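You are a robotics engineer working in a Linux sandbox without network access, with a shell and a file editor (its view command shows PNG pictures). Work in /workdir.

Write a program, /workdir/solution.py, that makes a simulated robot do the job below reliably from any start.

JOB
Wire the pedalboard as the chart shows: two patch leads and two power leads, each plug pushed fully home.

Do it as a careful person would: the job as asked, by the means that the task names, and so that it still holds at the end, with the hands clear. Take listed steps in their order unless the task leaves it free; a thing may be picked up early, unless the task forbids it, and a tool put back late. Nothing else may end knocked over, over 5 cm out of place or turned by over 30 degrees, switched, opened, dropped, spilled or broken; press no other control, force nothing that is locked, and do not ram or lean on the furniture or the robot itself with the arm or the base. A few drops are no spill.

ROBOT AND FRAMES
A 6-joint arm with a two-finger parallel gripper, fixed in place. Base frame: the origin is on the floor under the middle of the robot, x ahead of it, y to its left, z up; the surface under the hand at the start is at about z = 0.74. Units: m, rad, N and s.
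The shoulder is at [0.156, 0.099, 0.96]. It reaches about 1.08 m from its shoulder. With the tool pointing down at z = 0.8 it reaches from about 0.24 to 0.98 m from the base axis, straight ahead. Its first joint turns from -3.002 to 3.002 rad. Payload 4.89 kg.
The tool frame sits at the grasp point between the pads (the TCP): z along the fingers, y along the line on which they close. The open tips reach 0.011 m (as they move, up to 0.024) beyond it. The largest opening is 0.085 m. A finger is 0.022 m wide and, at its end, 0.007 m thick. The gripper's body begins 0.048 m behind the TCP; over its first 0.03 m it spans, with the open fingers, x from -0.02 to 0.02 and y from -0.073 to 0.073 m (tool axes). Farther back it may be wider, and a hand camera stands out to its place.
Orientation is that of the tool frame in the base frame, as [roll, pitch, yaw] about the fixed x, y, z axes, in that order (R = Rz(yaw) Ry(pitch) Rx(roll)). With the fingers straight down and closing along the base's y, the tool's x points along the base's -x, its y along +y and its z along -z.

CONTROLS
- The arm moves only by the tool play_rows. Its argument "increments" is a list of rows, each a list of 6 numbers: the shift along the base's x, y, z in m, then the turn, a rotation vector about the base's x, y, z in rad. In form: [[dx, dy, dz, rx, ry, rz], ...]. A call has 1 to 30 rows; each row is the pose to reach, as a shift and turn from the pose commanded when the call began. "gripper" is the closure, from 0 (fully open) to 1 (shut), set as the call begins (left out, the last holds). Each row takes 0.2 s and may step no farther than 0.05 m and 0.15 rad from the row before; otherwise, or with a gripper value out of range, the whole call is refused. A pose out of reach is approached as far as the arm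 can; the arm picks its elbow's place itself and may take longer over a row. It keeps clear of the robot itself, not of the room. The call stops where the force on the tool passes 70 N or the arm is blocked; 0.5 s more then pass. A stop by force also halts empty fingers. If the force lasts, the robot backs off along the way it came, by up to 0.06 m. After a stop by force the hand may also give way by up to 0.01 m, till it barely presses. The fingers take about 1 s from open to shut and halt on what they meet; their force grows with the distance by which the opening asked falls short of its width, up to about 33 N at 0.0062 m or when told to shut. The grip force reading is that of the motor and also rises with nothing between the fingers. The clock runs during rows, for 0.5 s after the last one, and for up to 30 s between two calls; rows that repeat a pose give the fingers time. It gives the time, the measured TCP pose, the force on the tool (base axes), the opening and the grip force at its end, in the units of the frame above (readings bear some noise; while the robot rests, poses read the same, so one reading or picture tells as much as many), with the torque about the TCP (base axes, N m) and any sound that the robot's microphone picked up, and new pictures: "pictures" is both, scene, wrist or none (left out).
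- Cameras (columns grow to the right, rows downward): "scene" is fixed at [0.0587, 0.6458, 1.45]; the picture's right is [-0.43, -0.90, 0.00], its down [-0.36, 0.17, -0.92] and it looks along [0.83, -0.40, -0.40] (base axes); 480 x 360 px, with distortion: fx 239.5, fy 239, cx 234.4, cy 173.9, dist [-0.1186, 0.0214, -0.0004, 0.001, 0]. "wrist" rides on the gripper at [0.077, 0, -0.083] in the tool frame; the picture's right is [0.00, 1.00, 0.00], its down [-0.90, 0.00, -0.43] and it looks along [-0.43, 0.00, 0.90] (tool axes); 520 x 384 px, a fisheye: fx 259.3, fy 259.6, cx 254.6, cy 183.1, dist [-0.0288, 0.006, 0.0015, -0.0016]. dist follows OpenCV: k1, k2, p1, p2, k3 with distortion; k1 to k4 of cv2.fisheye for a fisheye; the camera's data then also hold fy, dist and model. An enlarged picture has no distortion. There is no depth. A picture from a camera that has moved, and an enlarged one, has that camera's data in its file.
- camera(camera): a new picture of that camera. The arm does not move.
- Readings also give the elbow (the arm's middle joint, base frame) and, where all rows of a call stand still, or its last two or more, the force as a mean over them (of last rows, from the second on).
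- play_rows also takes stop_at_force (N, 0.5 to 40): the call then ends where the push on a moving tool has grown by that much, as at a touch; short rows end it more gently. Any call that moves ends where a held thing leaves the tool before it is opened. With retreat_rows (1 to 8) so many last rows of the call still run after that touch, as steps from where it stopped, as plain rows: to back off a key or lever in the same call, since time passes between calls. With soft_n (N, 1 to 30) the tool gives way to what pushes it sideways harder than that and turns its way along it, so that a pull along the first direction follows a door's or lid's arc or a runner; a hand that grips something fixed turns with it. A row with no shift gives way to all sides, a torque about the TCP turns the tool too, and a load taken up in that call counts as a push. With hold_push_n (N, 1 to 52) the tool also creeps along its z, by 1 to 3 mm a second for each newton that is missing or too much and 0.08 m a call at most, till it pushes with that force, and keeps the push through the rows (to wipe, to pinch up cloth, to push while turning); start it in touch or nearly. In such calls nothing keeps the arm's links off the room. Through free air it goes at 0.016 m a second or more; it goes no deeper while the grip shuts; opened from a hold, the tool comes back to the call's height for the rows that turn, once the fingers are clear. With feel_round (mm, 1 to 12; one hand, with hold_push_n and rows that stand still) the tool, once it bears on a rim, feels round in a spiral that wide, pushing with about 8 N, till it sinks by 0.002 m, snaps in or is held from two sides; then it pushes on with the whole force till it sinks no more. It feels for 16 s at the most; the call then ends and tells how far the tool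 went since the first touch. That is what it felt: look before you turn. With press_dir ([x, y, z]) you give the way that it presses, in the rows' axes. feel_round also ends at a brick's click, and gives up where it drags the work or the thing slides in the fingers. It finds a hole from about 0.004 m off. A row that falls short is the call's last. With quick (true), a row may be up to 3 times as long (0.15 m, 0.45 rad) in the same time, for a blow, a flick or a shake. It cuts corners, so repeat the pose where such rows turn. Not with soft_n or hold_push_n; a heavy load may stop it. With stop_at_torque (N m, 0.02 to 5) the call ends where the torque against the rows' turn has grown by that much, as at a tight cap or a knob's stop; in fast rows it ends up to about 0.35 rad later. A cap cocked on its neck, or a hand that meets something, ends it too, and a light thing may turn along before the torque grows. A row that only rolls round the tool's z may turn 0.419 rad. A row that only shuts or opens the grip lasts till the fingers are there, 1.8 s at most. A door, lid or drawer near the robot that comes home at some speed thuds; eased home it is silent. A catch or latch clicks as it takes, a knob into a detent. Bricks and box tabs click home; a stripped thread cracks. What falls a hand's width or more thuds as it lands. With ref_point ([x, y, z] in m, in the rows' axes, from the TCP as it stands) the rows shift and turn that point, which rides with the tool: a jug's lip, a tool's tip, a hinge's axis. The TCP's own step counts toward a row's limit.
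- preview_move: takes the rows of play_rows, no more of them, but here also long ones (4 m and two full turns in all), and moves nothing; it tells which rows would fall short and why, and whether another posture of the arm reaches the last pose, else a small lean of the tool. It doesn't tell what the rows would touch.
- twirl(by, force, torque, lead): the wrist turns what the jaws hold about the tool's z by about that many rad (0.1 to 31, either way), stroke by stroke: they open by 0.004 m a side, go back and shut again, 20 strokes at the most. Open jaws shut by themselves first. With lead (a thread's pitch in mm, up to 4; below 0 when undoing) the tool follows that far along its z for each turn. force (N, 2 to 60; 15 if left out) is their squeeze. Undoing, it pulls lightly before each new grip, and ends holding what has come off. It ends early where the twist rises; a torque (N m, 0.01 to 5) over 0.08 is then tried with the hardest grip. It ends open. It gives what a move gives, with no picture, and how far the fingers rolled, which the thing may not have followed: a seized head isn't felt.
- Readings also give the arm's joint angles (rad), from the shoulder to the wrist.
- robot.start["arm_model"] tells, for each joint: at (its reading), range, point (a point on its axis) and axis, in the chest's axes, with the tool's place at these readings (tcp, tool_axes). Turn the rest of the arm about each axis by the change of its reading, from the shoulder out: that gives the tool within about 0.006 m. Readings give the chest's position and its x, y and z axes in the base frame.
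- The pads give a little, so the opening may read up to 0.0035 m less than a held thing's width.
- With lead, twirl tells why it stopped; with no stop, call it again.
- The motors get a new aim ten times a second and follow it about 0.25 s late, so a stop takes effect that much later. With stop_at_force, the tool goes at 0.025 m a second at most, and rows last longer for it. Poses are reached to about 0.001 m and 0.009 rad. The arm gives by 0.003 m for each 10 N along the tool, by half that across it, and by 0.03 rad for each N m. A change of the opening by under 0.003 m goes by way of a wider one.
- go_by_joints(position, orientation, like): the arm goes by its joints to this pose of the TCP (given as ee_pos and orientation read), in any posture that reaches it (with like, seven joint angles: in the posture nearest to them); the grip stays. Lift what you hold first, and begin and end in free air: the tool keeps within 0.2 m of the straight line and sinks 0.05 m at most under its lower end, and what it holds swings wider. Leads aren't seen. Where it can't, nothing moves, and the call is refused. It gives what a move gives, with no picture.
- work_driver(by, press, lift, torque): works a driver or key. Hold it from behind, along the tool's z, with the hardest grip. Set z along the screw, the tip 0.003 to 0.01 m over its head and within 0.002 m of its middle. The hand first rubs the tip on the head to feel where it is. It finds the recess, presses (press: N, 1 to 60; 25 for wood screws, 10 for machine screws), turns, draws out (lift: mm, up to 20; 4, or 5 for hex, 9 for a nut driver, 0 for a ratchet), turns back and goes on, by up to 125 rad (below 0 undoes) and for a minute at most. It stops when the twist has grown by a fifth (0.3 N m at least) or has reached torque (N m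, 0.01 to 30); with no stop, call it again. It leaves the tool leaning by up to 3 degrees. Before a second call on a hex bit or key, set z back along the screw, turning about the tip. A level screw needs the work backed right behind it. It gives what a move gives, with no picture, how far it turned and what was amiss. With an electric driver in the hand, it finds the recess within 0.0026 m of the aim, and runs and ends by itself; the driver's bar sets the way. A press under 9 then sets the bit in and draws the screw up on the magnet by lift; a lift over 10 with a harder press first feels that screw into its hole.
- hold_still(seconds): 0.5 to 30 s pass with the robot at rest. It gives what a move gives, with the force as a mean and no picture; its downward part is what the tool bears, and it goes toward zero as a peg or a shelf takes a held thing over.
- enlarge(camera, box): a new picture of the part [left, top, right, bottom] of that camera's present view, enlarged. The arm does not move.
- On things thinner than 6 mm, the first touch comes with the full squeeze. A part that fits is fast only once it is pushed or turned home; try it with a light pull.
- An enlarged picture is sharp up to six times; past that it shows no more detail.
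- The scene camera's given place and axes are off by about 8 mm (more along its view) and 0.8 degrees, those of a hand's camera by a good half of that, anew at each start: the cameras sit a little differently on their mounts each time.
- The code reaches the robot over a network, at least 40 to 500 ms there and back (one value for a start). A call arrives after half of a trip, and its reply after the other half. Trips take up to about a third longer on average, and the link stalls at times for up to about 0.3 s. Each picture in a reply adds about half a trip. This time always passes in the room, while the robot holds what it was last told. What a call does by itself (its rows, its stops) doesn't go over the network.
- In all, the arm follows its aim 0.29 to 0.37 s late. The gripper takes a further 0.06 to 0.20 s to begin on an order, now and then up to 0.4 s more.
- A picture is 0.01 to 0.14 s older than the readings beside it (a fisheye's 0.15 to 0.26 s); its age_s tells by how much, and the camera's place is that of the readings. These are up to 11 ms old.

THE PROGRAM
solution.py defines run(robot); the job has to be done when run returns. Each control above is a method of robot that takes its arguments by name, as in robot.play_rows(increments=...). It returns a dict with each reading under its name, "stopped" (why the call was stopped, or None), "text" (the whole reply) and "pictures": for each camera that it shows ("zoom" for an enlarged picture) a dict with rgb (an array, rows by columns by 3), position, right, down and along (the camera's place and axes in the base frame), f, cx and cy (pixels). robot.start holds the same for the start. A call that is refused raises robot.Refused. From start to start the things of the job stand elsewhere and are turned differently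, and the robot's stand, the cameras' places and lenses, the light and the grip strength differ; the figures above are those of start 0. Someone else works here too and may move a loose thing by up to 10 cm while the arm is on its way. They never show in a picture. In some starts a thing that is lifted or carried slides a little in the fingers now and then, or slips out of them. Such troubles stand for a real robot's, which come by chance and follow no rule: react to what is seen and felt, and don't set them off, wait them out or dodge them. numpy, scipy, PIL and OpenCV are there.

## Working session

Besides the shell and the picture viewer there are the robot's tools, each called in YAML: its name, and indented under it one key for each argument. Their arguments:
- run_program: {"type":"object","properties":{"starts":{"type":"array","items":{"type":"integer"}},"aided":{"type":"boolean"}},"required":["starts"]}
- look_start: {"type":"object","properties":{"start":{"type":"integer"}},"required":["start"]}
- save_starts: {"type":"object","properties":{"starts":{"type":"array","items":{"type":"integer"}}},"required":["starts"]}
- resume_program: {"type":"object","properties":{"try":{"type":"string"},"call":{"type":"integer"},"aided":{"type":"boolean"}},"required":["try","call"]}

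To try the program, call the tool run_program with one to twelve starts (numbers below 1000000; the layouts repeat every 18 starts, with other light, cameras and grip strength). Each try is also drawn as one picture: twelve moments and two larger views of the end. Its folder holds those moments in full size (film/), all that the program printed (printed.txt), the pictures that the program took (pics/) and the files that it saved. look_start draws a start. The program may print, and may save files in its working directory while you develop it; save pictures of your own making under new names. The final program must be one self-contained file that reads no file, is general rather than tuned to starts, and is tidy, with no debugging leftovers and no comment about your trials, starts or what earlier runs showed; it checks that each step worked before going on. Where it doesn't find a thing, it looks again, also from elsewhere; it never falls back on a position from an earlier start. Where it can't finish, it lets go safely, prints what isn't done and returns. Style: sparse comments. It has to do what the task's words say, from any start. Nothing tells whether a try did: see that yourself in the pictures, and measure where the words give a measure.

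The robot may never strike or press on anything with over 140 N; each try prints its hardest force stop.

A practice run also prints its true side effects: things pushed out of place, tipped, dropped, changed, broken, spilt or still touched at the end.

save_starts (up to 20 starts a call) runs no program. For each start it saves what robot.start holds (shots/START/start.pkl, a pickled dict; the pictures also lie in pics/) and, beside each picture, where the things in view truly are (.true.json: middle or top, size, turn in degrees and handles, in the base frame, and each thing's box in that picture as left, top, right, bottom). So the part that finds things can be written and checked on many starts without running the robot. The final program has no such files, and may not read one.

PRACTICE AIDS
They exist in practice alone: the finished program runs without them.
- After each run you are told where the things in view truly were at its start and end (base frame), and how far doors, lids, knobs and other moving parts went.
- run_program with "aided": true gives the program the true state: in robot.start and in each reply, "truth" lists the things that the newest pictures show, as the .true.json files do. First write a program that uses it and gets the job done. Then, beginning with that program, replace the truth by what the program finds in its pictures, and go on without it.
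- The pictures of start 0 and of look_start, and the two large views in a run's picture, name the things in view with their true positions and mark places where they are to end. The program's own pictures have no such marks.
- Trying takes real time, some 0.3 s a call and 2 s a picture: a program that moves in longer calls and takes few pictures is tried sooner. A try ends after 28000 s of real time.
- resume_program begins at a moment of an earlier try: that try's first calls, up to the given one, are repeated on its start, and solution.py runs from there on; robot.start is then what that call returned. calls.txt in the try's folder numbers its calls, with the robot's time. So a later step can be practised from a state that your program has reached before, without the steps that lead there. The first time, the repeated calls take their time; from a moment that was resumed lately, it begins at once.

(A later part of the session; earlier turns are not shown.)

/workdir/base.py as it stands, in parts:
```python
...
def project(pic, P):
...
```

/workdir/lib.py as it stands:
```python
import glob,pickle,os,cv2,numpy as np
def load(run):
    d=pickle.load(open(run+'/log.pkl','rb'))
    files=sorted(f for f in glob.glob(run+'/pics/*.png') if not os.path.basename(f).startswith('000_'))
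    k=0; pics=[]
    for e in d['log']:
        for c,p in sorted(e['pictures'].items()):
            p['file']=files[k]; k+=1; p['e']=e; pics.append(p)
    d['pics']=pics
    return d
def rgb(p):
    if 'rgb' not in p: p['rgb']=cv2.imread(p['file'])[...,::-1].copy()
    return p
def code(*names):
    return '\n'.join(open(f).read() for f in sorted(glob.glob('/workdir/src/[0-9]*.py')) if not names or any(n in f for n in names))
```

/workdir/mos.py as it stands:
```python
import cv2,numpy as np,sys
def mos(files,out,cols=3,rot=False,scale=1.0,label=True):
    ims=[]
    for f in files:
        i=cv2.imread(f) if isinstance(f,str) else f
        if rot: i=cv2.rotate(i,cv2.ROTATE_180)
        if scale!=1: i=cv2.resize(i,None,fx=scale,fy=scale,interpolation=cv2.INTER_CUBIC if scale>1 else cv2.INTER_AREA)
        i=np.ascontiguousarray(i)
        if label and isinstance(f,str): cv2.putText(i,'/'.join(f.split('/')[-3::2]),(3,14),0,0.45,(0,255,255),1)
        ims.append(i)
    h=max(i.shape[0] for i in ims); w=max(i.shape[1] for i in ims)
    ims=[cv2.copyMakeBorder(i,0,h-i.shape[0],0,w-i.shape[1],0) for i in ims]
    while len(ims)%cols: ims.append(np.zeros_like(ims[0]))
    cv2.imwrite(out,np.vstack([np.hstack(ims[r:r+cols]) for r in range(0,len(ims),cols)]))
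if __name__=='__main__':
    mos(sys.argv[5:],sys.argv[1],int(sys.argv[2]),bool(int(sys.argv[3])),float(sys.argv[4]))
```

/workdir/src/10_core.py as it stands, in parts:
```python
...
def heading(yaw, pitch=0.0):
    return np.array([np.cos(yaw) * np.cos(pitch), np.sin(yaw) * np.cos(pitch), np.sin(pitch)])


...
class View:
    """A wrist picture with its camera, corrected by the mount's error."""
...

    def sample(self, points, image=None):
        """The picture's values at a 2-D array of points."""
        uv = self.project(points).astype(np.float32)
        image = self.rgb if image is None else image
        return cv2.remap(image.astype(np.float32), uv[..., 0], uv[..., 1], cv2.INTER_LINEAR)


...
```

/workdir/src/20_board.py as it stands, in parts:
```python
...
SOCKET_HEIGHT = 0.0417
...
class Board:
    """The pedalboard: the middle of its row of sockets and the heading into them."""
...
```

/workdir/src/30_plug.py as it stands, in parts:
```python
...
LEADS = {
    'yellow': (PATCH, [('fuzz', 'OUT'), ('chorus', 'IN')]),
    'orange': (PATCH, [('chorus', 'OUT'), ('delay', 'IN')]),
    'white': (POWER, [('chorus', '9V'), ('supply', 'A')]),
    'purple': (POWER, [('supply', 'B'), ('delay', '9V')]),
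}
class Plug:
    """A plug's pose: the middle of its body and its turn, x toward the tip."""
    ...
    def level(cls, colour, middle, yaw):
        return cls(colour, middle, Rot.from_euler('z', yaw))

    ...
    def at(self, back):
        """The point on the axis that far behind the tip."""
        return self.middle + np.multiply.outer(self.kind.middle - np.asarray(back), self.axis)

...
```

View /workdir/v/a.png

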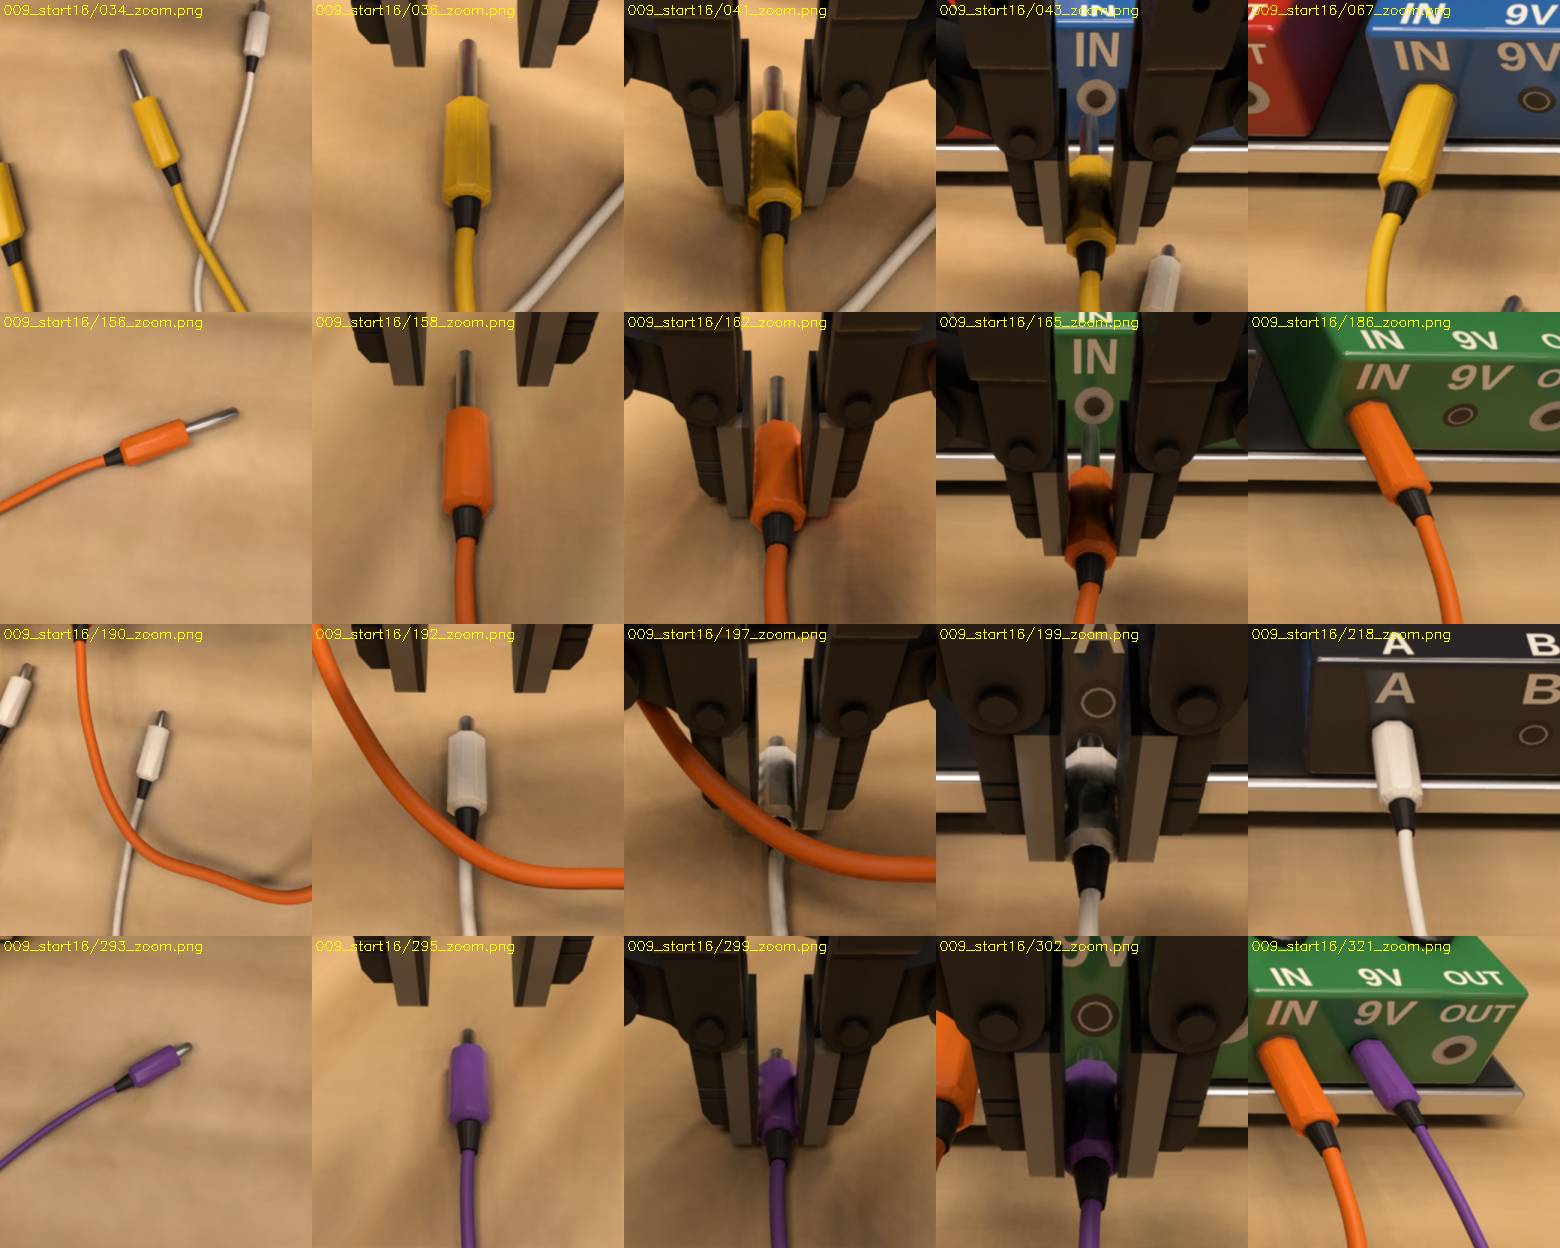

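View /workdir/v/b.png

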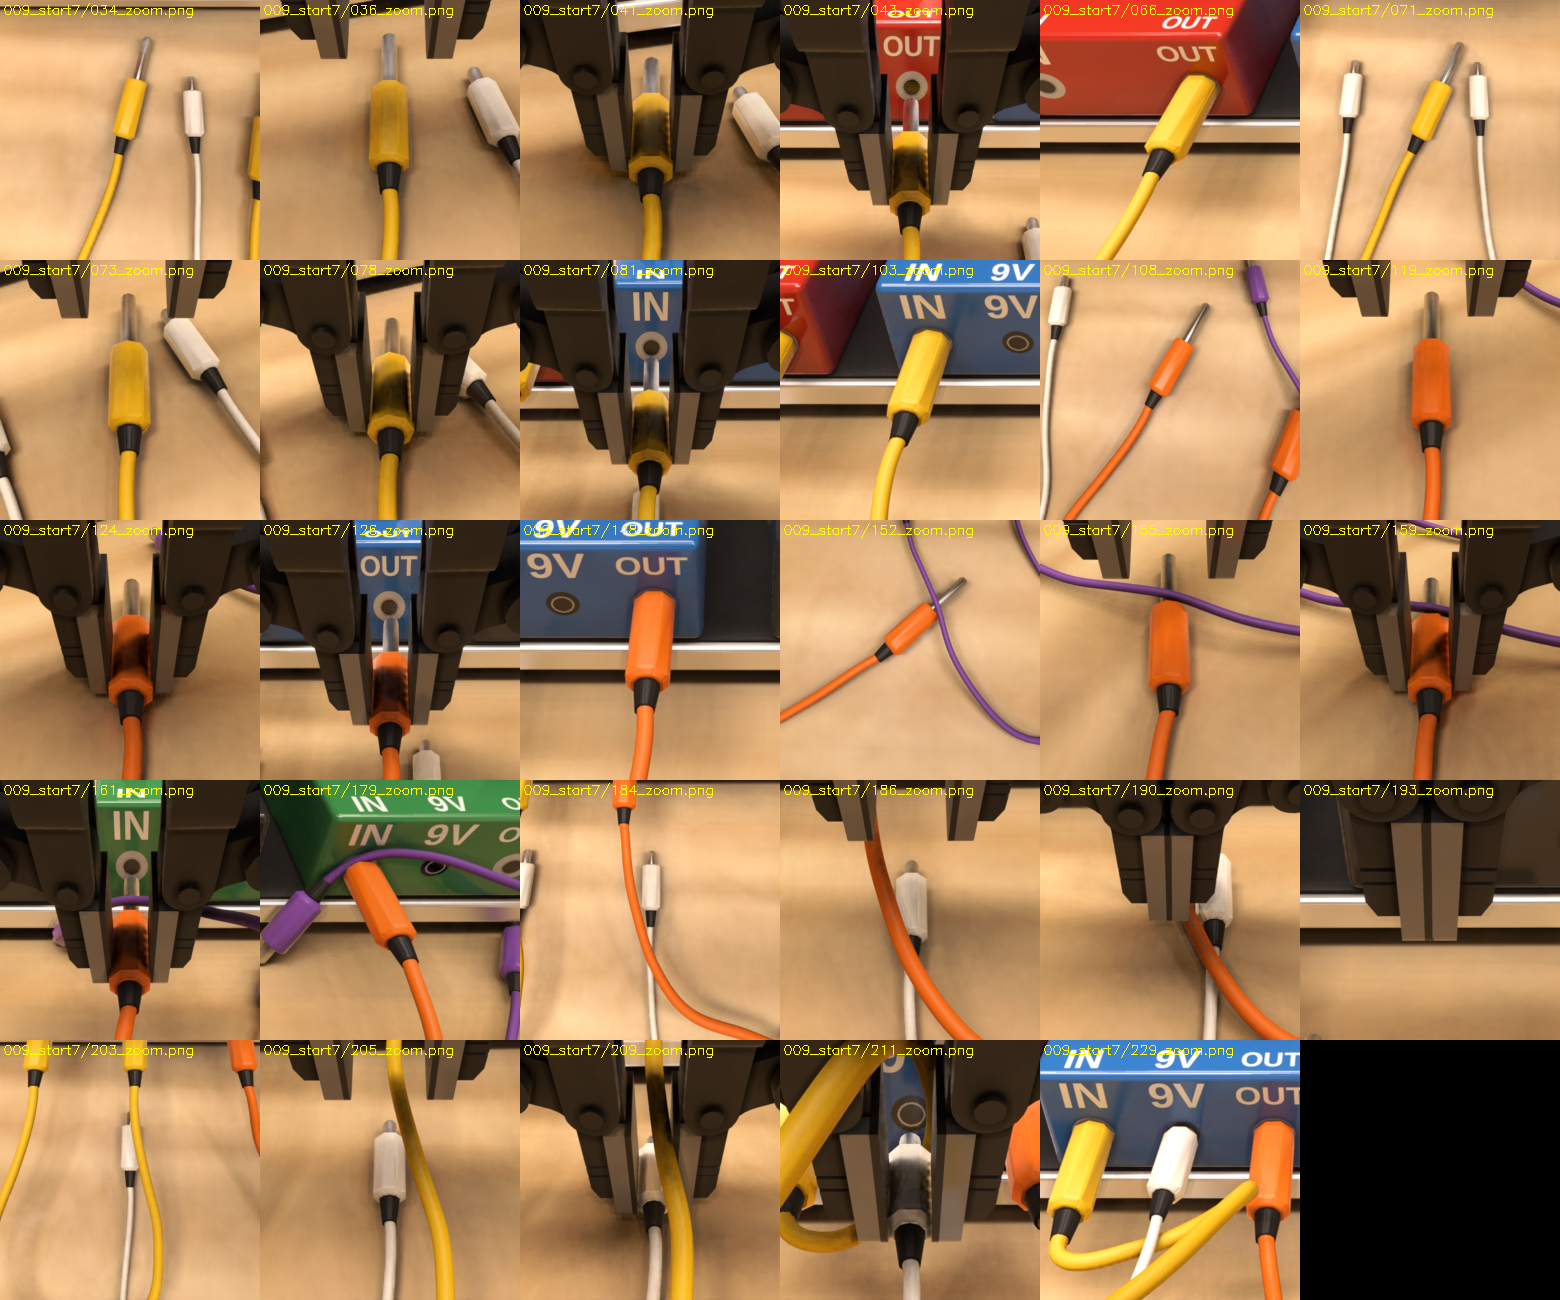

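```bash
cd /workdir
python3 - <<'E'
import sys,pickle; sys.path.insert(0,'/workdir')
from lib import *
from mos import mos
f=[]
for s in (13,15):
    d=load(f'keep/009_start{s}')
    g=[p['file'] for p in d['pics'] if p['e']['tag'] in('top','hover','held','pre')]
    f+=g[16:22]
    while len(f)%6: f.append(np.zeros((520,520,3),np.uint8))
d=load('keep/009_start5')
f+=[p['file'] for p in d['pics'] if p['e']['tag'] in('wide',)][-6:]
mos(f,'v/a.png',6,True,0.5)
st=pickle.load(open('shots/0/start.pkl','rb'))
print([ (j['at'],j['range']) for j in st['arm_model']['joints']] if 'joints' in st['arm_model'] else st['arm_model'])
mos([f'shots/{i}/pics/'+sorted(x for x in os.listdir(f'shots/{i}/pics') if x.endswith('scene.png'))[0] for i in range(18)],'v/b.png',6,False,0.55)
E
```

```text
{'at': [-0.77109, 0.08186, 0.0, 1.61076, 1.69262, 1.5708, -0.77091], 'range': [[-2.96706, 2.96706], [-1.65806, 1.95477], [0.0, 0.0], [0.03491, 2.86234], [-1.15192, 4.76475], [-2.96706, 2.96706], [-3.05433, 3.05433]], 'point': [[0.06, 0.0, 0.0], [0.1562, 0.099, 0.0], [0.1562, 0.099, 0.0], [0.0898, -0.0192, 0.4236], [0.3688, -0.2904, 0.3759], [0.4574, -0.1993, 0.3759], [0.5291, -0.269, 0.2759]], 'axis': [[0.0, 0.0, 1.0], [0.6969, 0.7172, 0.0], [0.0, 0.0, 0.0], [0.6969, 0.7172, 0.0], [-0.6969, -0.7172, 0.0], [-0.7172, 0.6969, 0.0], [0.0, 0.0, -1.0]], 'slides': [False, False, False, False, False, False, False], 'tcp': [0.5291, -0.269, 0.1339], 'tool_axes': [[-1.0, 0.0002, 0.0], [0.0002, 1.0, 0.0], [0.0, 0.0, -1.0]]}
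```

View /workdir/v/a.png

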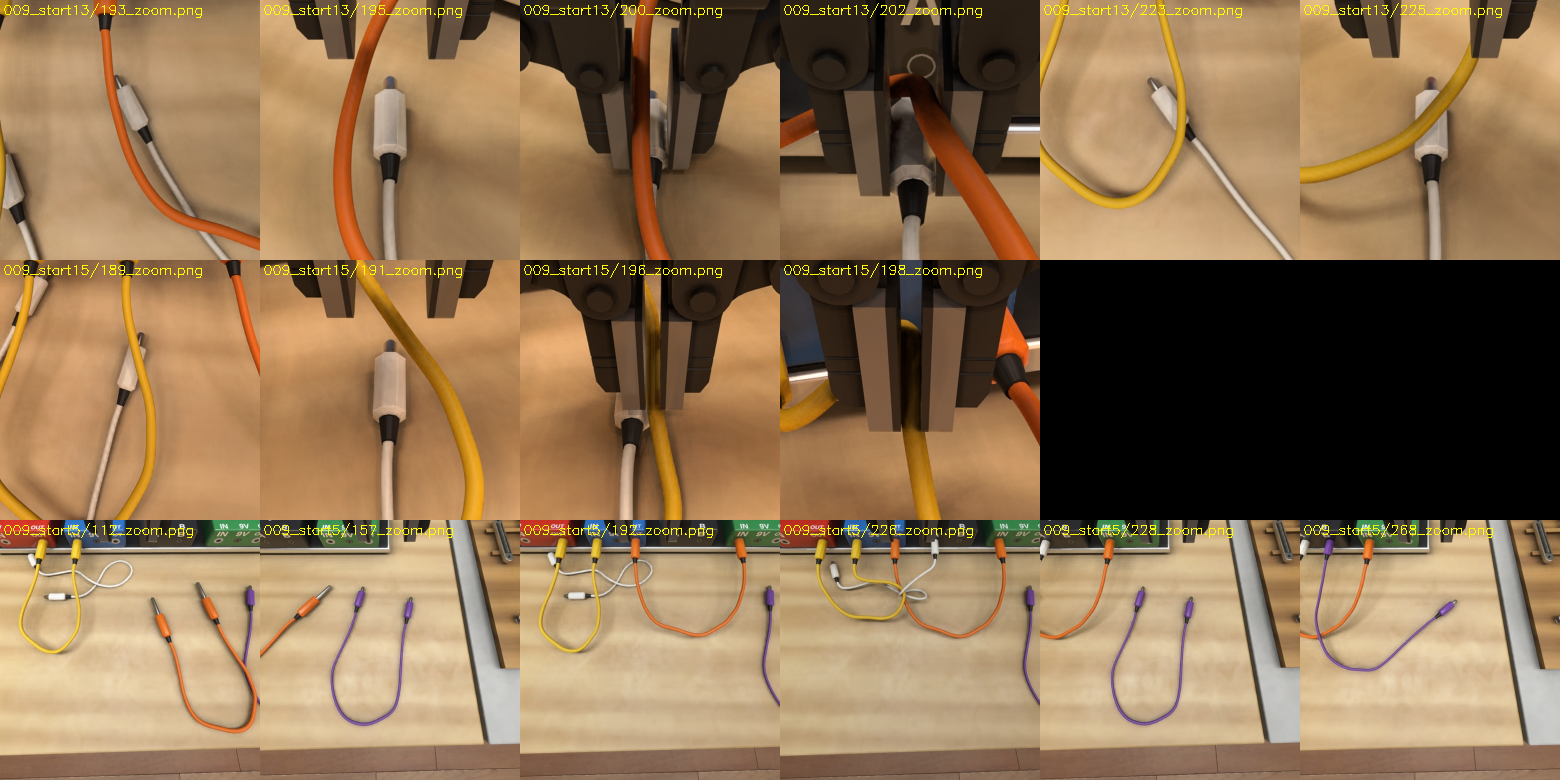

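View /workdir/v/b.png

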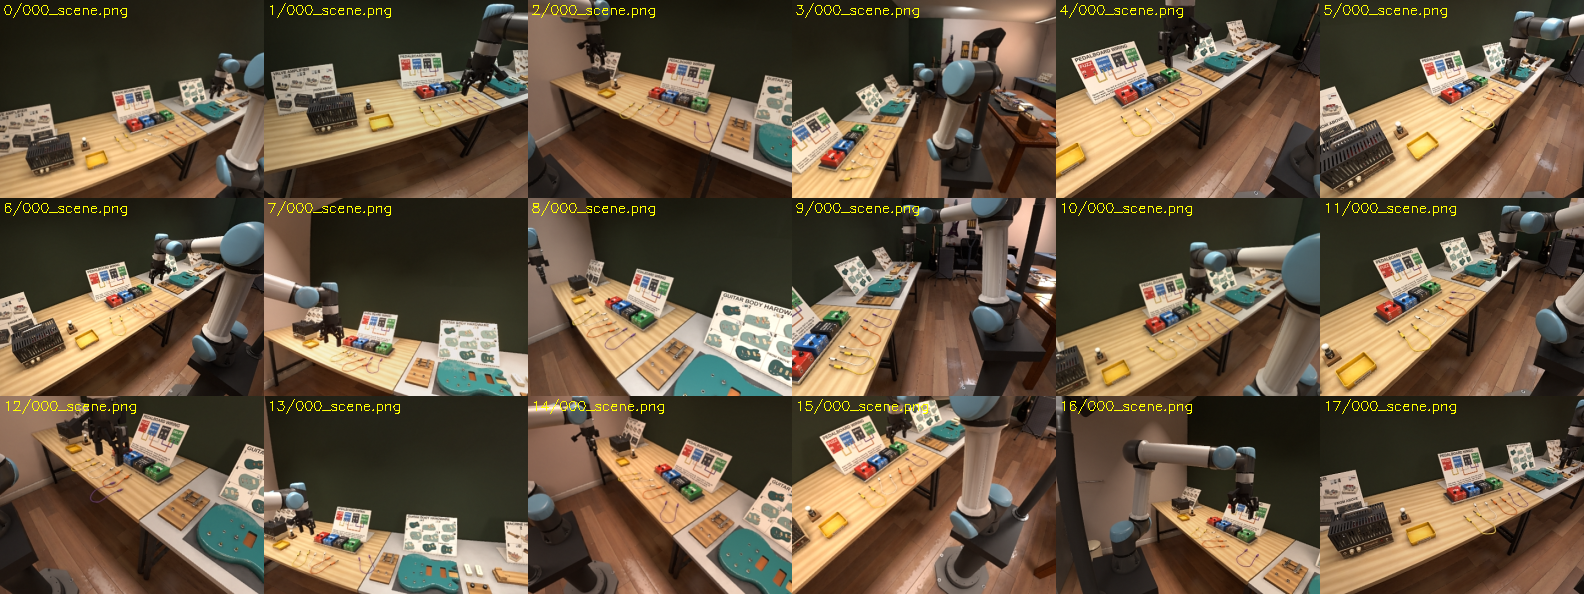

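```bash
cd /workdir && for s in 0 5 7 13 15 16; do echo "== $s"; grep -E "^(PLUG|push|locate)" keep/009_start$s/trace.txt | awk '/^PLUG/{printf "%s %s%s ", $2,$3,$4} /^push/{o=""; for(i=2;i<=NF;i++){if($i=="side")break; o=o" "$i}; printf "%s", o} /^locate/{sub(/.*\]\] /,""); print "  |", $0}' | cut -c1-230; done; python3 - <<'E'
import sys,json,glob; sys.path.insert(0,'/workdir')
from lib import *
d=load('keep/009_start16')
seen={}
for p in d['pics']:
    for t in p['e'].get('truth') or []: seen.setdefault(t['name'],t)
for k,t in seen.items(): print(k,{a:b for a,b in t.items() if a in('centre','size','yaw','top')})
print(d['extra'])
E
```

```text
== 0
  | [-1.  -0.7  0.4] -0.04 0.2
yellow ('chorus','IN') 
== 5
  | [-1.1 -0.5  0.4] 0.01 0.18
yellow ('chorus','IN')  2.6:0.1 6.5:0.5 13.4:3.1 20.4:5.7 27.3:9.1 29.2:9.1 31.3:8.9 31.8:9.0 32.2:10.6 32.3:17.5  | [-0.  -0.   0.4] -0.0 0.17
yellow ('fuzz','OUT')  2.7:0.2 5.8:1.4 12.8:1.8 20.1:4.5 27.1:9.1 28.5:9.2 30.0:8.8 30.2:9.0 31.9:9.2 32.4:10.0 32.6:13.3  | [ 0.2 -0.1 -0.4] -0.0 0.06
orange ('chorus','OUT')  2.6:-0.1 6.0:1.3 13.4:3.1 20.1:6.0 27.6:9.0 28.8:9.2 30.2:9.0 31.5:8.9 32.0:10.8 32.0:12.8 32.1:17.0  | [0.2 0.  0.1] -0.03 0.08
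orange ('delay','IN')  1.5:-0.0 5.3:0.1 13.3:3.3 20.4:7.2 27.5:9.1 29.1:9.2 29.9:9.1 31.5:8.9 31.7:14.0 31.8:17.2  | [-0.2 -0.1 -0. ] 0.03 0.03
white ('supply','A')  2.2:1.1 5.1:3.9 7.8:8.5 9.0:6.6 11.1:6.6 11.5:7.7 11.5:13.3 11.5:13.3 11.7:17.8  | [0.4 0.1 0.1] -0.02 0.05
white ('chorus','9V') purple ('supply','B')  2.3:1.2 5.0:3.7 7.0:7.5 9.2:6.1 10.3:6.1 11.0:7.7 11.0:12.0 11.0:16.6  | [-0.2 -0.2 -0.1] 0.03 0.04
purple ('delay','9V')  1.4:1.0 4.9:3.8 7.6:6.9 8.7:5.9 9.6:6.0 10.6:6.7 10.6:11.2 11.5:11.8 13.0:12.2  | [ 1.4 -0.3  0. ] 0.31 0.01
== 7
  | [-1.   0.1  0.8] 0.07 0.17
yellow ('fuzz','OUT')  2.4:0.1 5.8:1.2 13.3:3.7 19.8:8.3 27.1:10.4 28.9:9.6 29.7:9.9 30.5:9.4 31.0:12.9 31.3:17.0  | [ 0.1 -0.2 -0.1] -0.02 0.1
yellow ('chorus','IN')  1.9:0.1 6.0:1.3 12.9:3.0 20.2:8.1 27.5:10.7 28.4:10.3 29.3:10.5 31.1:10.3 31.6:11.3 31.6:16.2  | [-0.1  0.   0.1] -0.01 0.1
orange ('chorus','OUT')  2.3:-0.1 6.0:1.5 12.8:2.8 20.2:7.3 27.4:9.2 28.7:8.8 29.5:9.0 31.4:9.1 31.4:12.2 31.4:17.5  | [ 0.2 -0.1  0. ] 0.01 0.09
orange ('delay','IN')  2.4:0.7 5.7:1.1 12.2:4.2 19.1:8.6 26.8:10.1 27.2:13.7 27.4:15.7  | [ 0.1  0.  -0. ] -0.02 0.05
white ('supply','A') white ('chorus','9V')  1.6:5.7 4.2:7.5 7.5:8.8 7.7:7.7 9.0:10.1 9.4:14.0 9.4:15.2  | [-0.1 -0.  -0.2] -0.01 0.06
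purple ('supply','B') 
== 13
  | [-1.   0.6  0.5] 0.07 0.19
yellow ('chorus','IN')  2.6:0.1 5.9:2.0 13.0:4.4 19.4:7.4 26.3:10.0 27.2:10.0 29.8:9.4 31.0:9.5 30.9:13.0 31.0:17.0  | [ 0.1 -0.  -0. ] -0.04 0.17
yellow ('fuzz','OUT')  2.6:0.4 4.4:3.7 13.5:3.3 20.1:7.2 26.6:11.5 28.1:10.6 28.9:11.0 30.1:10.2 30.9:10.5 31.7:11.3 31.7:16.4  | [-0.1 -0.2  0.2] -0.04 0.19
orange ('chorus','OUT')  2.0:2.3 5.6:2.5 12.4:4.1 19.6:8.3 26.9:10.3 28.1:9.8 29.2:10.1 30.3:10.0 30.8:11.6 30.8:16.7  | [0.6 0.  0.1] 0.02 0.17
orange ('delay','IN')  2.6:1.6 6.5:1.9 12.7:5.8 19.4:12.6 26.7:13.4 28.4:12.4 29.9:12.3 31.1:13.6 31.4:16.2  | [-0. -0.  0.] 0.04 0.1
white ('supply','A')  0.5:10.5 0.9:18.3  | [ 1.2 -0.3 -0.1] 0.01 0.11
white ('chorus','9V') purple ('supply','B') purple ('delay','9V') 
== 15
  | [-0.5  0.1  0.5] -0.01 0.18
yellow ('chorus','IN')  2.0:0.4 4.5:2.9 13.0:3.9 19.8:6.8 28.2:9.2 29.2:8.8 30.6:8.8 31.4:12.0 31.4:15.9  | [-0.1 -0.1  0.2] 0.02 0.15
yellow ('fuzz','OUT')  2.4:0.4 4.6:2.1 12.4:4.0 19.1:9.3 26.6:10.6 28.5:9.9 29.2:10.8 30.3:9.8 31.4:10.1 31.8:12.7 31.8:15.3  | [ 0.1  0.2 -0.1] -0.02 0.13
orange ('delay','IN')  2.8:1.7 6.2:2.0 12.8:4.1 20.1:8.4 28.3:9.8 29.5:9.1 31.0:9.8 31.0:14.9 31.0:15.1  | [-0.2 -0.  -0. ] 0.01 0.07
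orange ('chorus','OUT')  2.0:0.5 5.7:2.4 13.8:3.8 19.3:8.0 26.2:11.8 27.4:10.8 29.0:11.1 30.6:11.4 31.1:12.2 31.5:18.1  | [0.2 0.2 0.1] 0.0 0.08
white ('supply','A') 
== 16
  | [-0.7  0.6  0.7] 0.04 0.16
yellow ('chorus','IN')  1.8:-0.0 4.6:2.9 12.5:1.9 19.4:5.9 25.9:12.2 27.1:11.7 28.6:11.3 29.9:11.5 31.7:11.4 31.9:11.4 32.3:15.9  | [-0.1 -0.1  0. ] -0.03 0.17
yellow ('fuzz','OUT')  2.4:0.3 6.2:0.6 13.4:3.9 19.7:7.2 26.7:10.6 27.3:11.3 28.6:10.7 29.9:10.0 31.3:10.6 31.5:12.1 31.5:17.0  | [ 0.2 -0.2 -0.1] 0.01 0.17
orange ('chorus','OUT')  2.5:0.3 5.9:1.5 13.1:3.0 20.4:6.8 28.0:9.5 29.1:9.3 30.6:9.0 30.8:8.8 32.1:10.6 32.0:14.7 32.1:19.7  | [ 0.1 -0.1  0. ] 0.0 0.14
orange ('delay','IN')  2.8:0.5 6.5:1.5 12.6:3.8 19.8:7.5 27.0:12.4 27.5:11.7 29.0:11.6 31.0:11.6 31.6:12.2 31.7:17.5  | [0.  0.4 0. ] -0.01 0.11
white ('supply','A')  2.3:0.4 4.7:3.7 6.7:7.4 8.7:5.8 10.1:6.0 10.7:8.2 10.8:10.5 10.8:13.0 10.8:17.8  | [-0.  -0.3 -0.1] 0.01 0.09
white ('chorus','9V')  1.9:1.1 5.2:4.3 7.8:6.6 9.6:6.1 10.7:6.4 10.7:10.6 10.7:14.1 10.7:16.8  | [ 0.1  0.2 -0.1] 0.01 0.1
purple ('supply','B')  2.0:1.7 5.1:3.8 8.6:6.6 9.8:6.3 10.8:6.0 10.9:8.6 10.9:12.7 10.9:17.5  | [ 0. -0. -0.] -0.01 0.09
purple ('delay','9V')  2.7:2.4 5.2:3.8 8.1:6.4 9.8:6.0 9.8:6.0 11.0:7.2 11.1:10.3 11.4:15.0 12.0:13.1  | [ 0.7  0.  -0. ] 0.14 0.02
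yellow patch lead {'centre': [0.634, 0.154, 0.745]}
yellow patch plug {'centre': [0.709, 0.238, 0.747], 'size': [0.013, 0.013, 0.073], 'yaw': -63.0}
white power lead {'centre': [0.685, 0.089, 0.743]}
white power plug {'centre': [0.792, 0.108, 0.746], 'size': [0.011, 0.011, 0.045], 'yaw': -101.0}
orange patch lead {'centre': [0.64, -0.008, 0.744]}
orange patch plug {'centre': [0.751, -0.033, 0.747], 'size': [0.013, 0.013, 0.073], 'yaw': -122.0}
purple power lead {'centre': [0.711, -0.268, 0.743]}
purple power plug {'centre': [0.802, -0.213, 0.746], 'size': [0.011, 0.011, 0.045], 'yaw': -81.0}
pedalboard {'centre': [0.928, 0.052, 0.781], 'size': [0.48, 0.142, 0.083], 'yaw': -87.0}
wiring chart {'centre': [1.15, 0.054, 0.873], 'size': [0.42, 0.193, 0.265], 'yaw': -85.0}
yellow scrap tray {'centre': [0.72, 0.53, 0.755], 'size': [0.13, 0.1, 0.03], 'yaw': -90.0}
white-topped valve {'centre': [0.87, 0.575, 0.789], 'size': [0.033, 0.033, 0.086], 'yaw': -90.0}
valve block {'centre': [0.87, 0.575, 0.75], 'size': [0.06, 0.06, 0.02], 'yaw': -90.0}
bridge {'centre': [0.865, -0.455, 0.769], 'size': [0.014, 0.087, 0.012], 'yaw': -90.0}
tailpiece stud {'centre': [0.73, -0.452, 0.756], 'size': [0.013, 0.013, 0.022], 'yaw': -90.0}
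parts board {'centre': [0.8, -0.48, 0.751], 'size': [0.13, 0.27, 0.023], 'yaw': -90.0}
tailpiece {'centre': [0.865, -0.509, 0.77], 'size': [0.017, 0.102, 0.014], 'yaw': -90.0}
[('mount', array([ 0.00169033,  0.00042944, -0.00797671,  0.00287248,  0.00655406,
       -0.00603012]), array([0.85866198, 0.04822702, 0.78162968]), np.float64(0.059090607346351756))]
```

```bash
cd /workdir && cat > tl.py <<'E'
import sys; sys.path.insert(0,'/workdir')
from lib import *
from mos import mos
exec(code())
rad=np.radians
def runs(pat='keep/009_*'):
    for r in sorted(glob.glob(pat)):
        d=load(r); m=[e for e in d['extra'] if e[0]=='mount'][0]
        d['mount']=m[1]; d['board']=Board(m[2],m[3]); d['name']=r.split('/')[-1]
        yield d
def truth(p):
    out=[]
    for t in p['e'].get('truth') or []:
        if 'plug' not in t['name']: continue
        c=t['name'].split()[0]; k=LEADS[c][0]; yaw=rad(t['yaw']+90)
        m=np.array(t['centre'])+heading(yaw)*(k.length/2-k.middle)
        if m[2]<0.748: m[2]=0.74+k.half
        out.append(Plug.level(c,m,yaw))
    return out
E
cat > v/col.py <<'E'
from tl import *
S={}
for d in runs():
  for p in d['pics']:
    if p['e']['tag'] not in('top','wide','hover'): continue
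    v=View(rgb(p),d['mount']); im=cv2.GaussianBlur(v.rgb.astype(np.float32),(0,0),1)+4
    L=np.log(im); F=np.dstack([L[...,0]-L[...,1],L[...,2]-L[...,1],L[...,1]])
    ok=(F[...,0]>0.02)&(F[...,0]<.55)&(F[...,1]<-.15)&(F[...,1]>-.8)&(im[...,1]>60)
    w=np.median(F[ok],axis=0); G=F-w
    S.setdefault((d['name'],'wood'),[]).append(w[None])
    for q in truth(p):
        if q.middle[2]>0.75: continue
        k=q.kind
        for part,(a,b,h) in dict(body=(k.pin+.004,k.rear-.004,k.half*.7),pin=(0.003,k.pin-.003,0.001),boot=(k.rear+.003,k.length-.002,.001)).items():
            pts=q.at(np.linspace(a,b,8))[:,None]+np.linspace(-h,h,5)[None,:,None]*q.side
            uv=v.project(pts)
            if uv.min()<5 or uv.max()>515: continue
            S.setdefault((d['name'],q.colour if part=='body' else part),[]).append(v.sample(pts,G).reshape(-1,3))
    del p['rgb']
for c in ['wood','yellow','orange','white','purple','pin','boot']:
  for (n,cc),x in S.items():
    if cc!=c or n.endswith('t0'): continue
    x=np.vstack(x); print(c,n[9:],*[np.percentile(x[:,i],[8,50,92]).round(2) for i in range(3)])
E
PYTHONPATH=. python3 v/col.py
```

```text
Traceback (most recent call last):
  File "/workdir/v/col.py", line 1, in <module>
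    from tl import *
  File "/workdir/tl.py", line 2, in <module>
    from lib import *
  File "/workdir/lib.py", line 1, in <module>
    import glob,pickle,os,cv2,numpy as np
ModuleNotFoundError: No module named 'cv2'
```

```bash
cd /workdir && echo $PYTHONPATH; cp v/col.py col.py; python3 col.py
```

```text
wood 13 [0.2  0.2  0.23] [-0.36 -0.3  -0.28] [4.95 5.08 5.19]
wood 15 [0.28 0.28 0.31] [-0.43 -0.37 -0.36] [4.99 5.12 5.18]
wood 16 [0.23 0.24 0.26] [-0.4  -0.34 -0.32] [4.9  5.04 5.1 ]
wood 5 [0.13 0.14 0.16] [-0.3  -0.24 -0.23] [5.05 5.13 5.24]
wood 7 [0.22 0.23 0.25] [-0.38 -0.32 -0.31] [5.05 5.23 5.29]
yellow 13 [0.01 0.07 0.1 ] [-1.39 -1.14 -0.6 ] [-0.23  0.01  0.13]
yellow 15 [0.02 0.07 0.12] [-1.4  -1.22 -0.73] [-0.33 -0.01  0.12]
yellow 16 [0.03 0.07 0.1 ] [-1.44 -1.22 -0.66] [-0.27 -0.01  0.13]
yellow 5 [-0.01  0.06  0.11] [-1.33 -1.13 -0.54] [-0.25  0.03  0.18]
yellow 7 [-0.03  0.05  0.1 ] [-1.38 -1.05 -0.69] [-0.26  0.02  0.13]
orange 13 [0.39 0.55 0.59] [-1.04 -0.82 -0.27] [-0.69 -0.47 -0.27]
orange 15 [0.33 0.52 0.58] [-1.01 -0.75 -0.26] [-0.6  -0.43 -0.21]
orange 16 [0.43 0.55 0.59] [-1.11 -0.83 -0.31] [-0.64 -0.46 -0.28]
orange 5 [0.38 0.53 0.59] [-0.93 -0.75 -0.28] [-0.66 -0.48 -0.25]
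orange 7 [0.34 0.53 0.58] [-1.05 -0.76 -0.29] [-0.68 -0.47 -0.26]
white 13 [-0.15 -0.11  0.05] [-0.61  0.2   0.23] [-0.33  0.11  0.29]
white 15 [-0.18 -0.11  0.02] [-0.63  0.2   0.24] [-0.12  0.14  0.31]
white 16 [-0.15 -0.13 -0.07] [0.14 0.22 0.24] [-0.06  0.22  0.35]
white 5 [-0.15 -0.13 -0.08] [0.14 0.21 0.24] [0.   0.25 0.32]
white 7 [-0.23 -0.13 -0.05] [-0.14  0.21  0.26] [-0.06  0.18  0.3 ]
purple 13 [0.24 0.28 0.32] [0.64 0.91 0.94] [-1.13 -0.84 -0.68]
purple 15 [0.24 0.3  0.34] [0.57 0.92 0.98] [-1.17 -0.96 -0.73]
purple 16 [0.22 0.29 0.32] [0.76 0.94 1.04] [-1.03 -0.86 -0.72]
purple 5 [0.2  0.29 0.32] [0.77 0.91 0.99] [-1.09 -0.86 -0.6 ]
purple 7 [0.03 0.29 0.33] [0.1  0.9  0.95] [-1.1  -0.83 -0.41]
pin 13 [-0.14 -0.05  0.04] [0.01 0.16 0.27] [-0.78 -0.49  0.1 ]
pin 15 [-0.14 -0.02  0.07] [-0.02  0.14  0.28] [-0.84 -0.59 -0.02]
pin 16 [-0.16 -0.05  0.02] [0.02 0.16 0.29] [-0.86 -0.58  0.03]
pin 5 [-0.14 -0.06  0.04] [0.01 0.13 0.24] [-0.81 -0.57 -0.07]
pin 7 [-0.13 -0.03  0.07] [-0.02  0.12  0.28] [-0.78 -0.49  0.06]
boot 13 [-0.12 -0.06  0.07] [-0.05  0.18  0.27] [-1.58 -1.22 -0.74]
boot 15 [-0.12 -0.05  0.12] [-0.43  0.17  0.27] [-1.6  -1.22 -0.92]
boot 16 [-0.13 -0.09  0.02] [0.08 0.21 0.29] [-1.53 -1.15 -0.98]
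boot 5 [-0.13 -0.1  -0.01] [0.05 0.21 0.28] [-1.53 -1.12 -0.85]
boot 7 [-0.12 -0.04  0.13] [-0.26  0.16  0.27] [-1.58 -1.09 -0.32]
```

```bash
cd /workdir && cat > src/40_sight.py <<'E'


# Colours as multiples of the wooden table's red, green and blue.
TINTS = {'yellow': (1.07, 1.0, 0.32), 'orange': (1.08, 0.63, 0.29), 'white': (1.08, 1.22, 1.5),
         'purple': (0.56, 0.42, 1.05), 'red': (0.9, 0.22, 0.28)}


def tint(colours):
    colours = np.asarray(colours, np.float32)
    return colours / colours.sum(axis=-1, keepdims=True) - np.float32(1 / 3)


def wood_colour(view, board):
    left, inward = np.meshgrid(np.linspace(-0.2, 0.2, 60), np.linspace(-0.16, -0.03, 30))
    grid = board.at(left[..., None], inward[..., None], -SOCKET_HEIGHT)
    return np.median(view.sample(grid)[view.shows(grid)], axis=0) + 4


class Sight:
    """A view sorted by colour: each pixel's share of bare wood, of each lead's colour and of black."""

    def __init__(self, view, wood):
        self.view = view
        rgb = (cv2.GaussianBlur(view.rgb.astype(np.float32), (0, 0), 1.0) + 4) / np.float32(wood)
        plain = ((np.linalg.norm(tint(rgb), axis=2) < 0.035) & (rgb.mean(axis=2) > 0.45)).astype(np.float32)
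        spread = lambda image: cv2.blur(cv2.blur(image, (41, 41)), (41, 41))
        rgb /= (spread(rgb * plain[..., None]) + 0.005) / (spread(plain)[..., None] + 0.005)
        hue, light = tint(rgb), rgb.mean(axis=2)
        known = tint(list(TINTS.values()))
        sizes = np.linalg.norm(known, axis=1)
        along = hue @ (known / sizes[:, None]).T
        size = np.linalg.norm(hue, axis=2)
        nearest = np.where(along.max(axis=2) > 0.85 * size, along.argmax(axis=2), -1)
        self.share = {name: np.clip(along[..., i] / sizes[i], 0, 1) * (nearest == i)
                      for i, name in enumerate(TINTS) if name in LEADS}
        self.share['white'] *= np.clip((light - 0.6) / 0.3, 0, 1) * (size < 0.17)
        self.share['black'] = np.clip((0.8 - light) / 0.35, 0, 1) * (size < 0.15)
        self.share['wood'] = np.clip(np.minimum(1.5 - size / 0.06, 1 - sum(self.share.values())), 0, 1)

    def read(self, name, points):
        return self.view.sample(points, self.share[name])
E
python3 - <<'E'
import re
s=open('/workdir/src/10_core.py').read()
s=s.replace('''    def sample(self, points, image=None):
        """The picture's values at a 2-D array of points."""
        uv = self.project(points).astype(np.float32)
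        image = self.rgb if image is None else image
        return cv2.remap(image.astype(np.float32), uv[..., 0], uv[..., 1], cv2.INTER_LINEAR)
''','''    def shows(self, points):
        uv = self.project(points)
        return np.all((uv >= 1) & (uv <= np.array(self.rgb.shape[1::-1]) - 2), axis=-1)

    def sample(self, points, image=None):
        """The picture's values at a 2-D array of points."""
        uv = self.project(points).astype(np.float32)
        image = self.rgb if image is None else image
        return cv2.remap(image.astype(np.float32), uv[..., 0], uv[..., 1], cv2.INTER_LINEAR)
''')
open('/workdir/src/10_core.py','w').write(s)
E
cat >> tl.py <<'E'
PAL=dict(wood=(110,110,110),yellow=(0,255,255),orange=(0,128,255),white=(255,255,255),purple=(255,0,160),black=(0,0,0))
def paint(s):
    o=np.zeros(s.view.rgb.shape,np.uint8); o[:]=(0,140,0)
    for k,c in PAL.items(): o[s.share[k]>0.5]=c
    return o
def wood_of(d):
    return wood_colour(View(rgb(d['pics'][0]),d['mount']),d['board'])
E
cat > t1.py <<'E'
from tl import *
ims=[]
for d in runs():
    if d['name'].endswith('t0'): w=wood_of(d); ims+=[paint(Sight(View(rgb(p),d['mount']),w)) for p in d['pics'] if p['e']['tag'] in('wide','top')][:2]; continue
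    w=wood_of(d); print(w)
    for tag,i in (('wide',-1),('top',4),('hover',4),('pre',4),('seat',3)):
        L=[p for p in d['pics'] if p['e']['tag']==tag]; p=L[min(i,len(L)-1)]
        ims.append(paint(Sight(View(rgb(p),d['mount']),w)))
mos(ims[2:]+ims[:2],'v/a.png',5,True,0.5)
E
python3 t1.py
```

```text
[225.06738 187.63281 137.92236]
[258.5625  202.82031 140.27734]
[252.2461  208.02441 149.2832 ]
[242.20117 214.9834  164.03711]
[253.07617 221.3125  163.1543 ]
```

View /workdir/v/a.png

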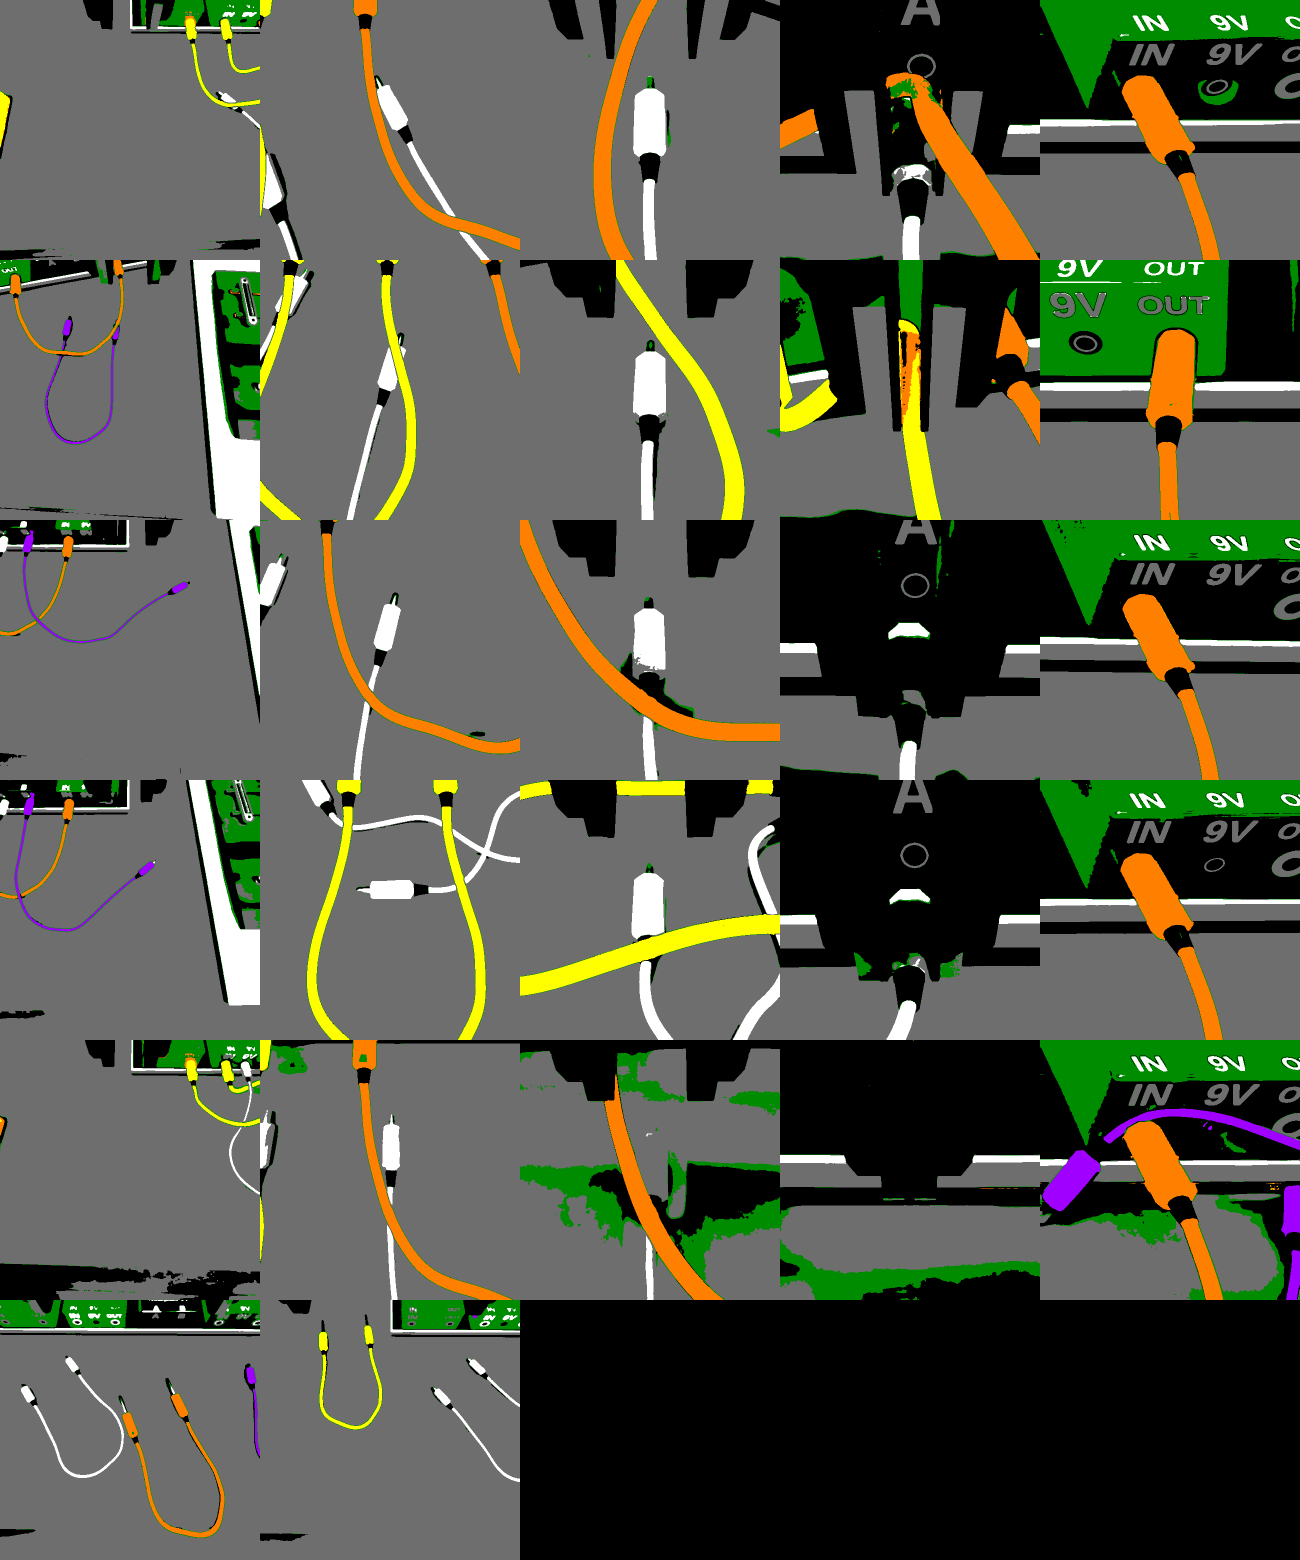

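```bash
cd /workdir && python3 - <<'E'
s=open('src/40_sight.py').read()
a=s.index('def wood_colour'); b=s.index('class Sight')
s=s[:a]+'''def against_wood(rgb):
    """The picture divided by the colour that the table has near each pixel."""
    rgb = cv2.GaussianBlur(rgb.astype(np.float32), (0, 0), 1.0) + 4
    r, g, b = rgb.transpose(2, 0, 1)
    woody = (r > 1.03 * g) & (r < 1.6 * g) & (b > 0.5 * g) & (b < 0.88 * g) & (g > 0.55 * np.percentile(g, 90))
    rgb /= np.median(rgb[woody] if woody.any() else rgb[g > 0], axis=0)
    plain = ((np.linalg.norm(tint(rgb), axis=2) < 0.035) & (rgb.mean(axis=2) > 0.45)).astype(np.float32)
    spread = lambda image: cv2.blur(cv2.blur(image, (41, 41)), (41, 41)) + 0.005
    return rgb * spread(plain)[..., None] / spread(rgb * plain[..., None])


'''+s[b:]
a=s.index('    def __init__(self, view, wood)'); b=s.index('        hue, light')
s=s[:a]+'''    def __init__(self, view):
        self.view = view
        rgb = against_wood(view.rgb)
'''+s[b:]
open('src/40_sight.py','w').write(s)
E
cat > t1.py <<'E'
from tl import *
ims=[]
for d in runs():
    if d['name'][-2:] not in ('t7','15','16'): continue
    for tag,i in (('wide',-1),('top',4),('hover',4),('hover',-1),('pre',-1),('seat',-1)):
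        L=[p for p in d['pics'] if p['e']['tag']==tag]; p=L[min(i,len(L)-1)]
        ims.append(paint(Sight(View(rgb(p),d['mount']))))
mos(ims,'v/a.png',6,True,0.45)
E
python3 t1.py
```

```text
(no output)
```

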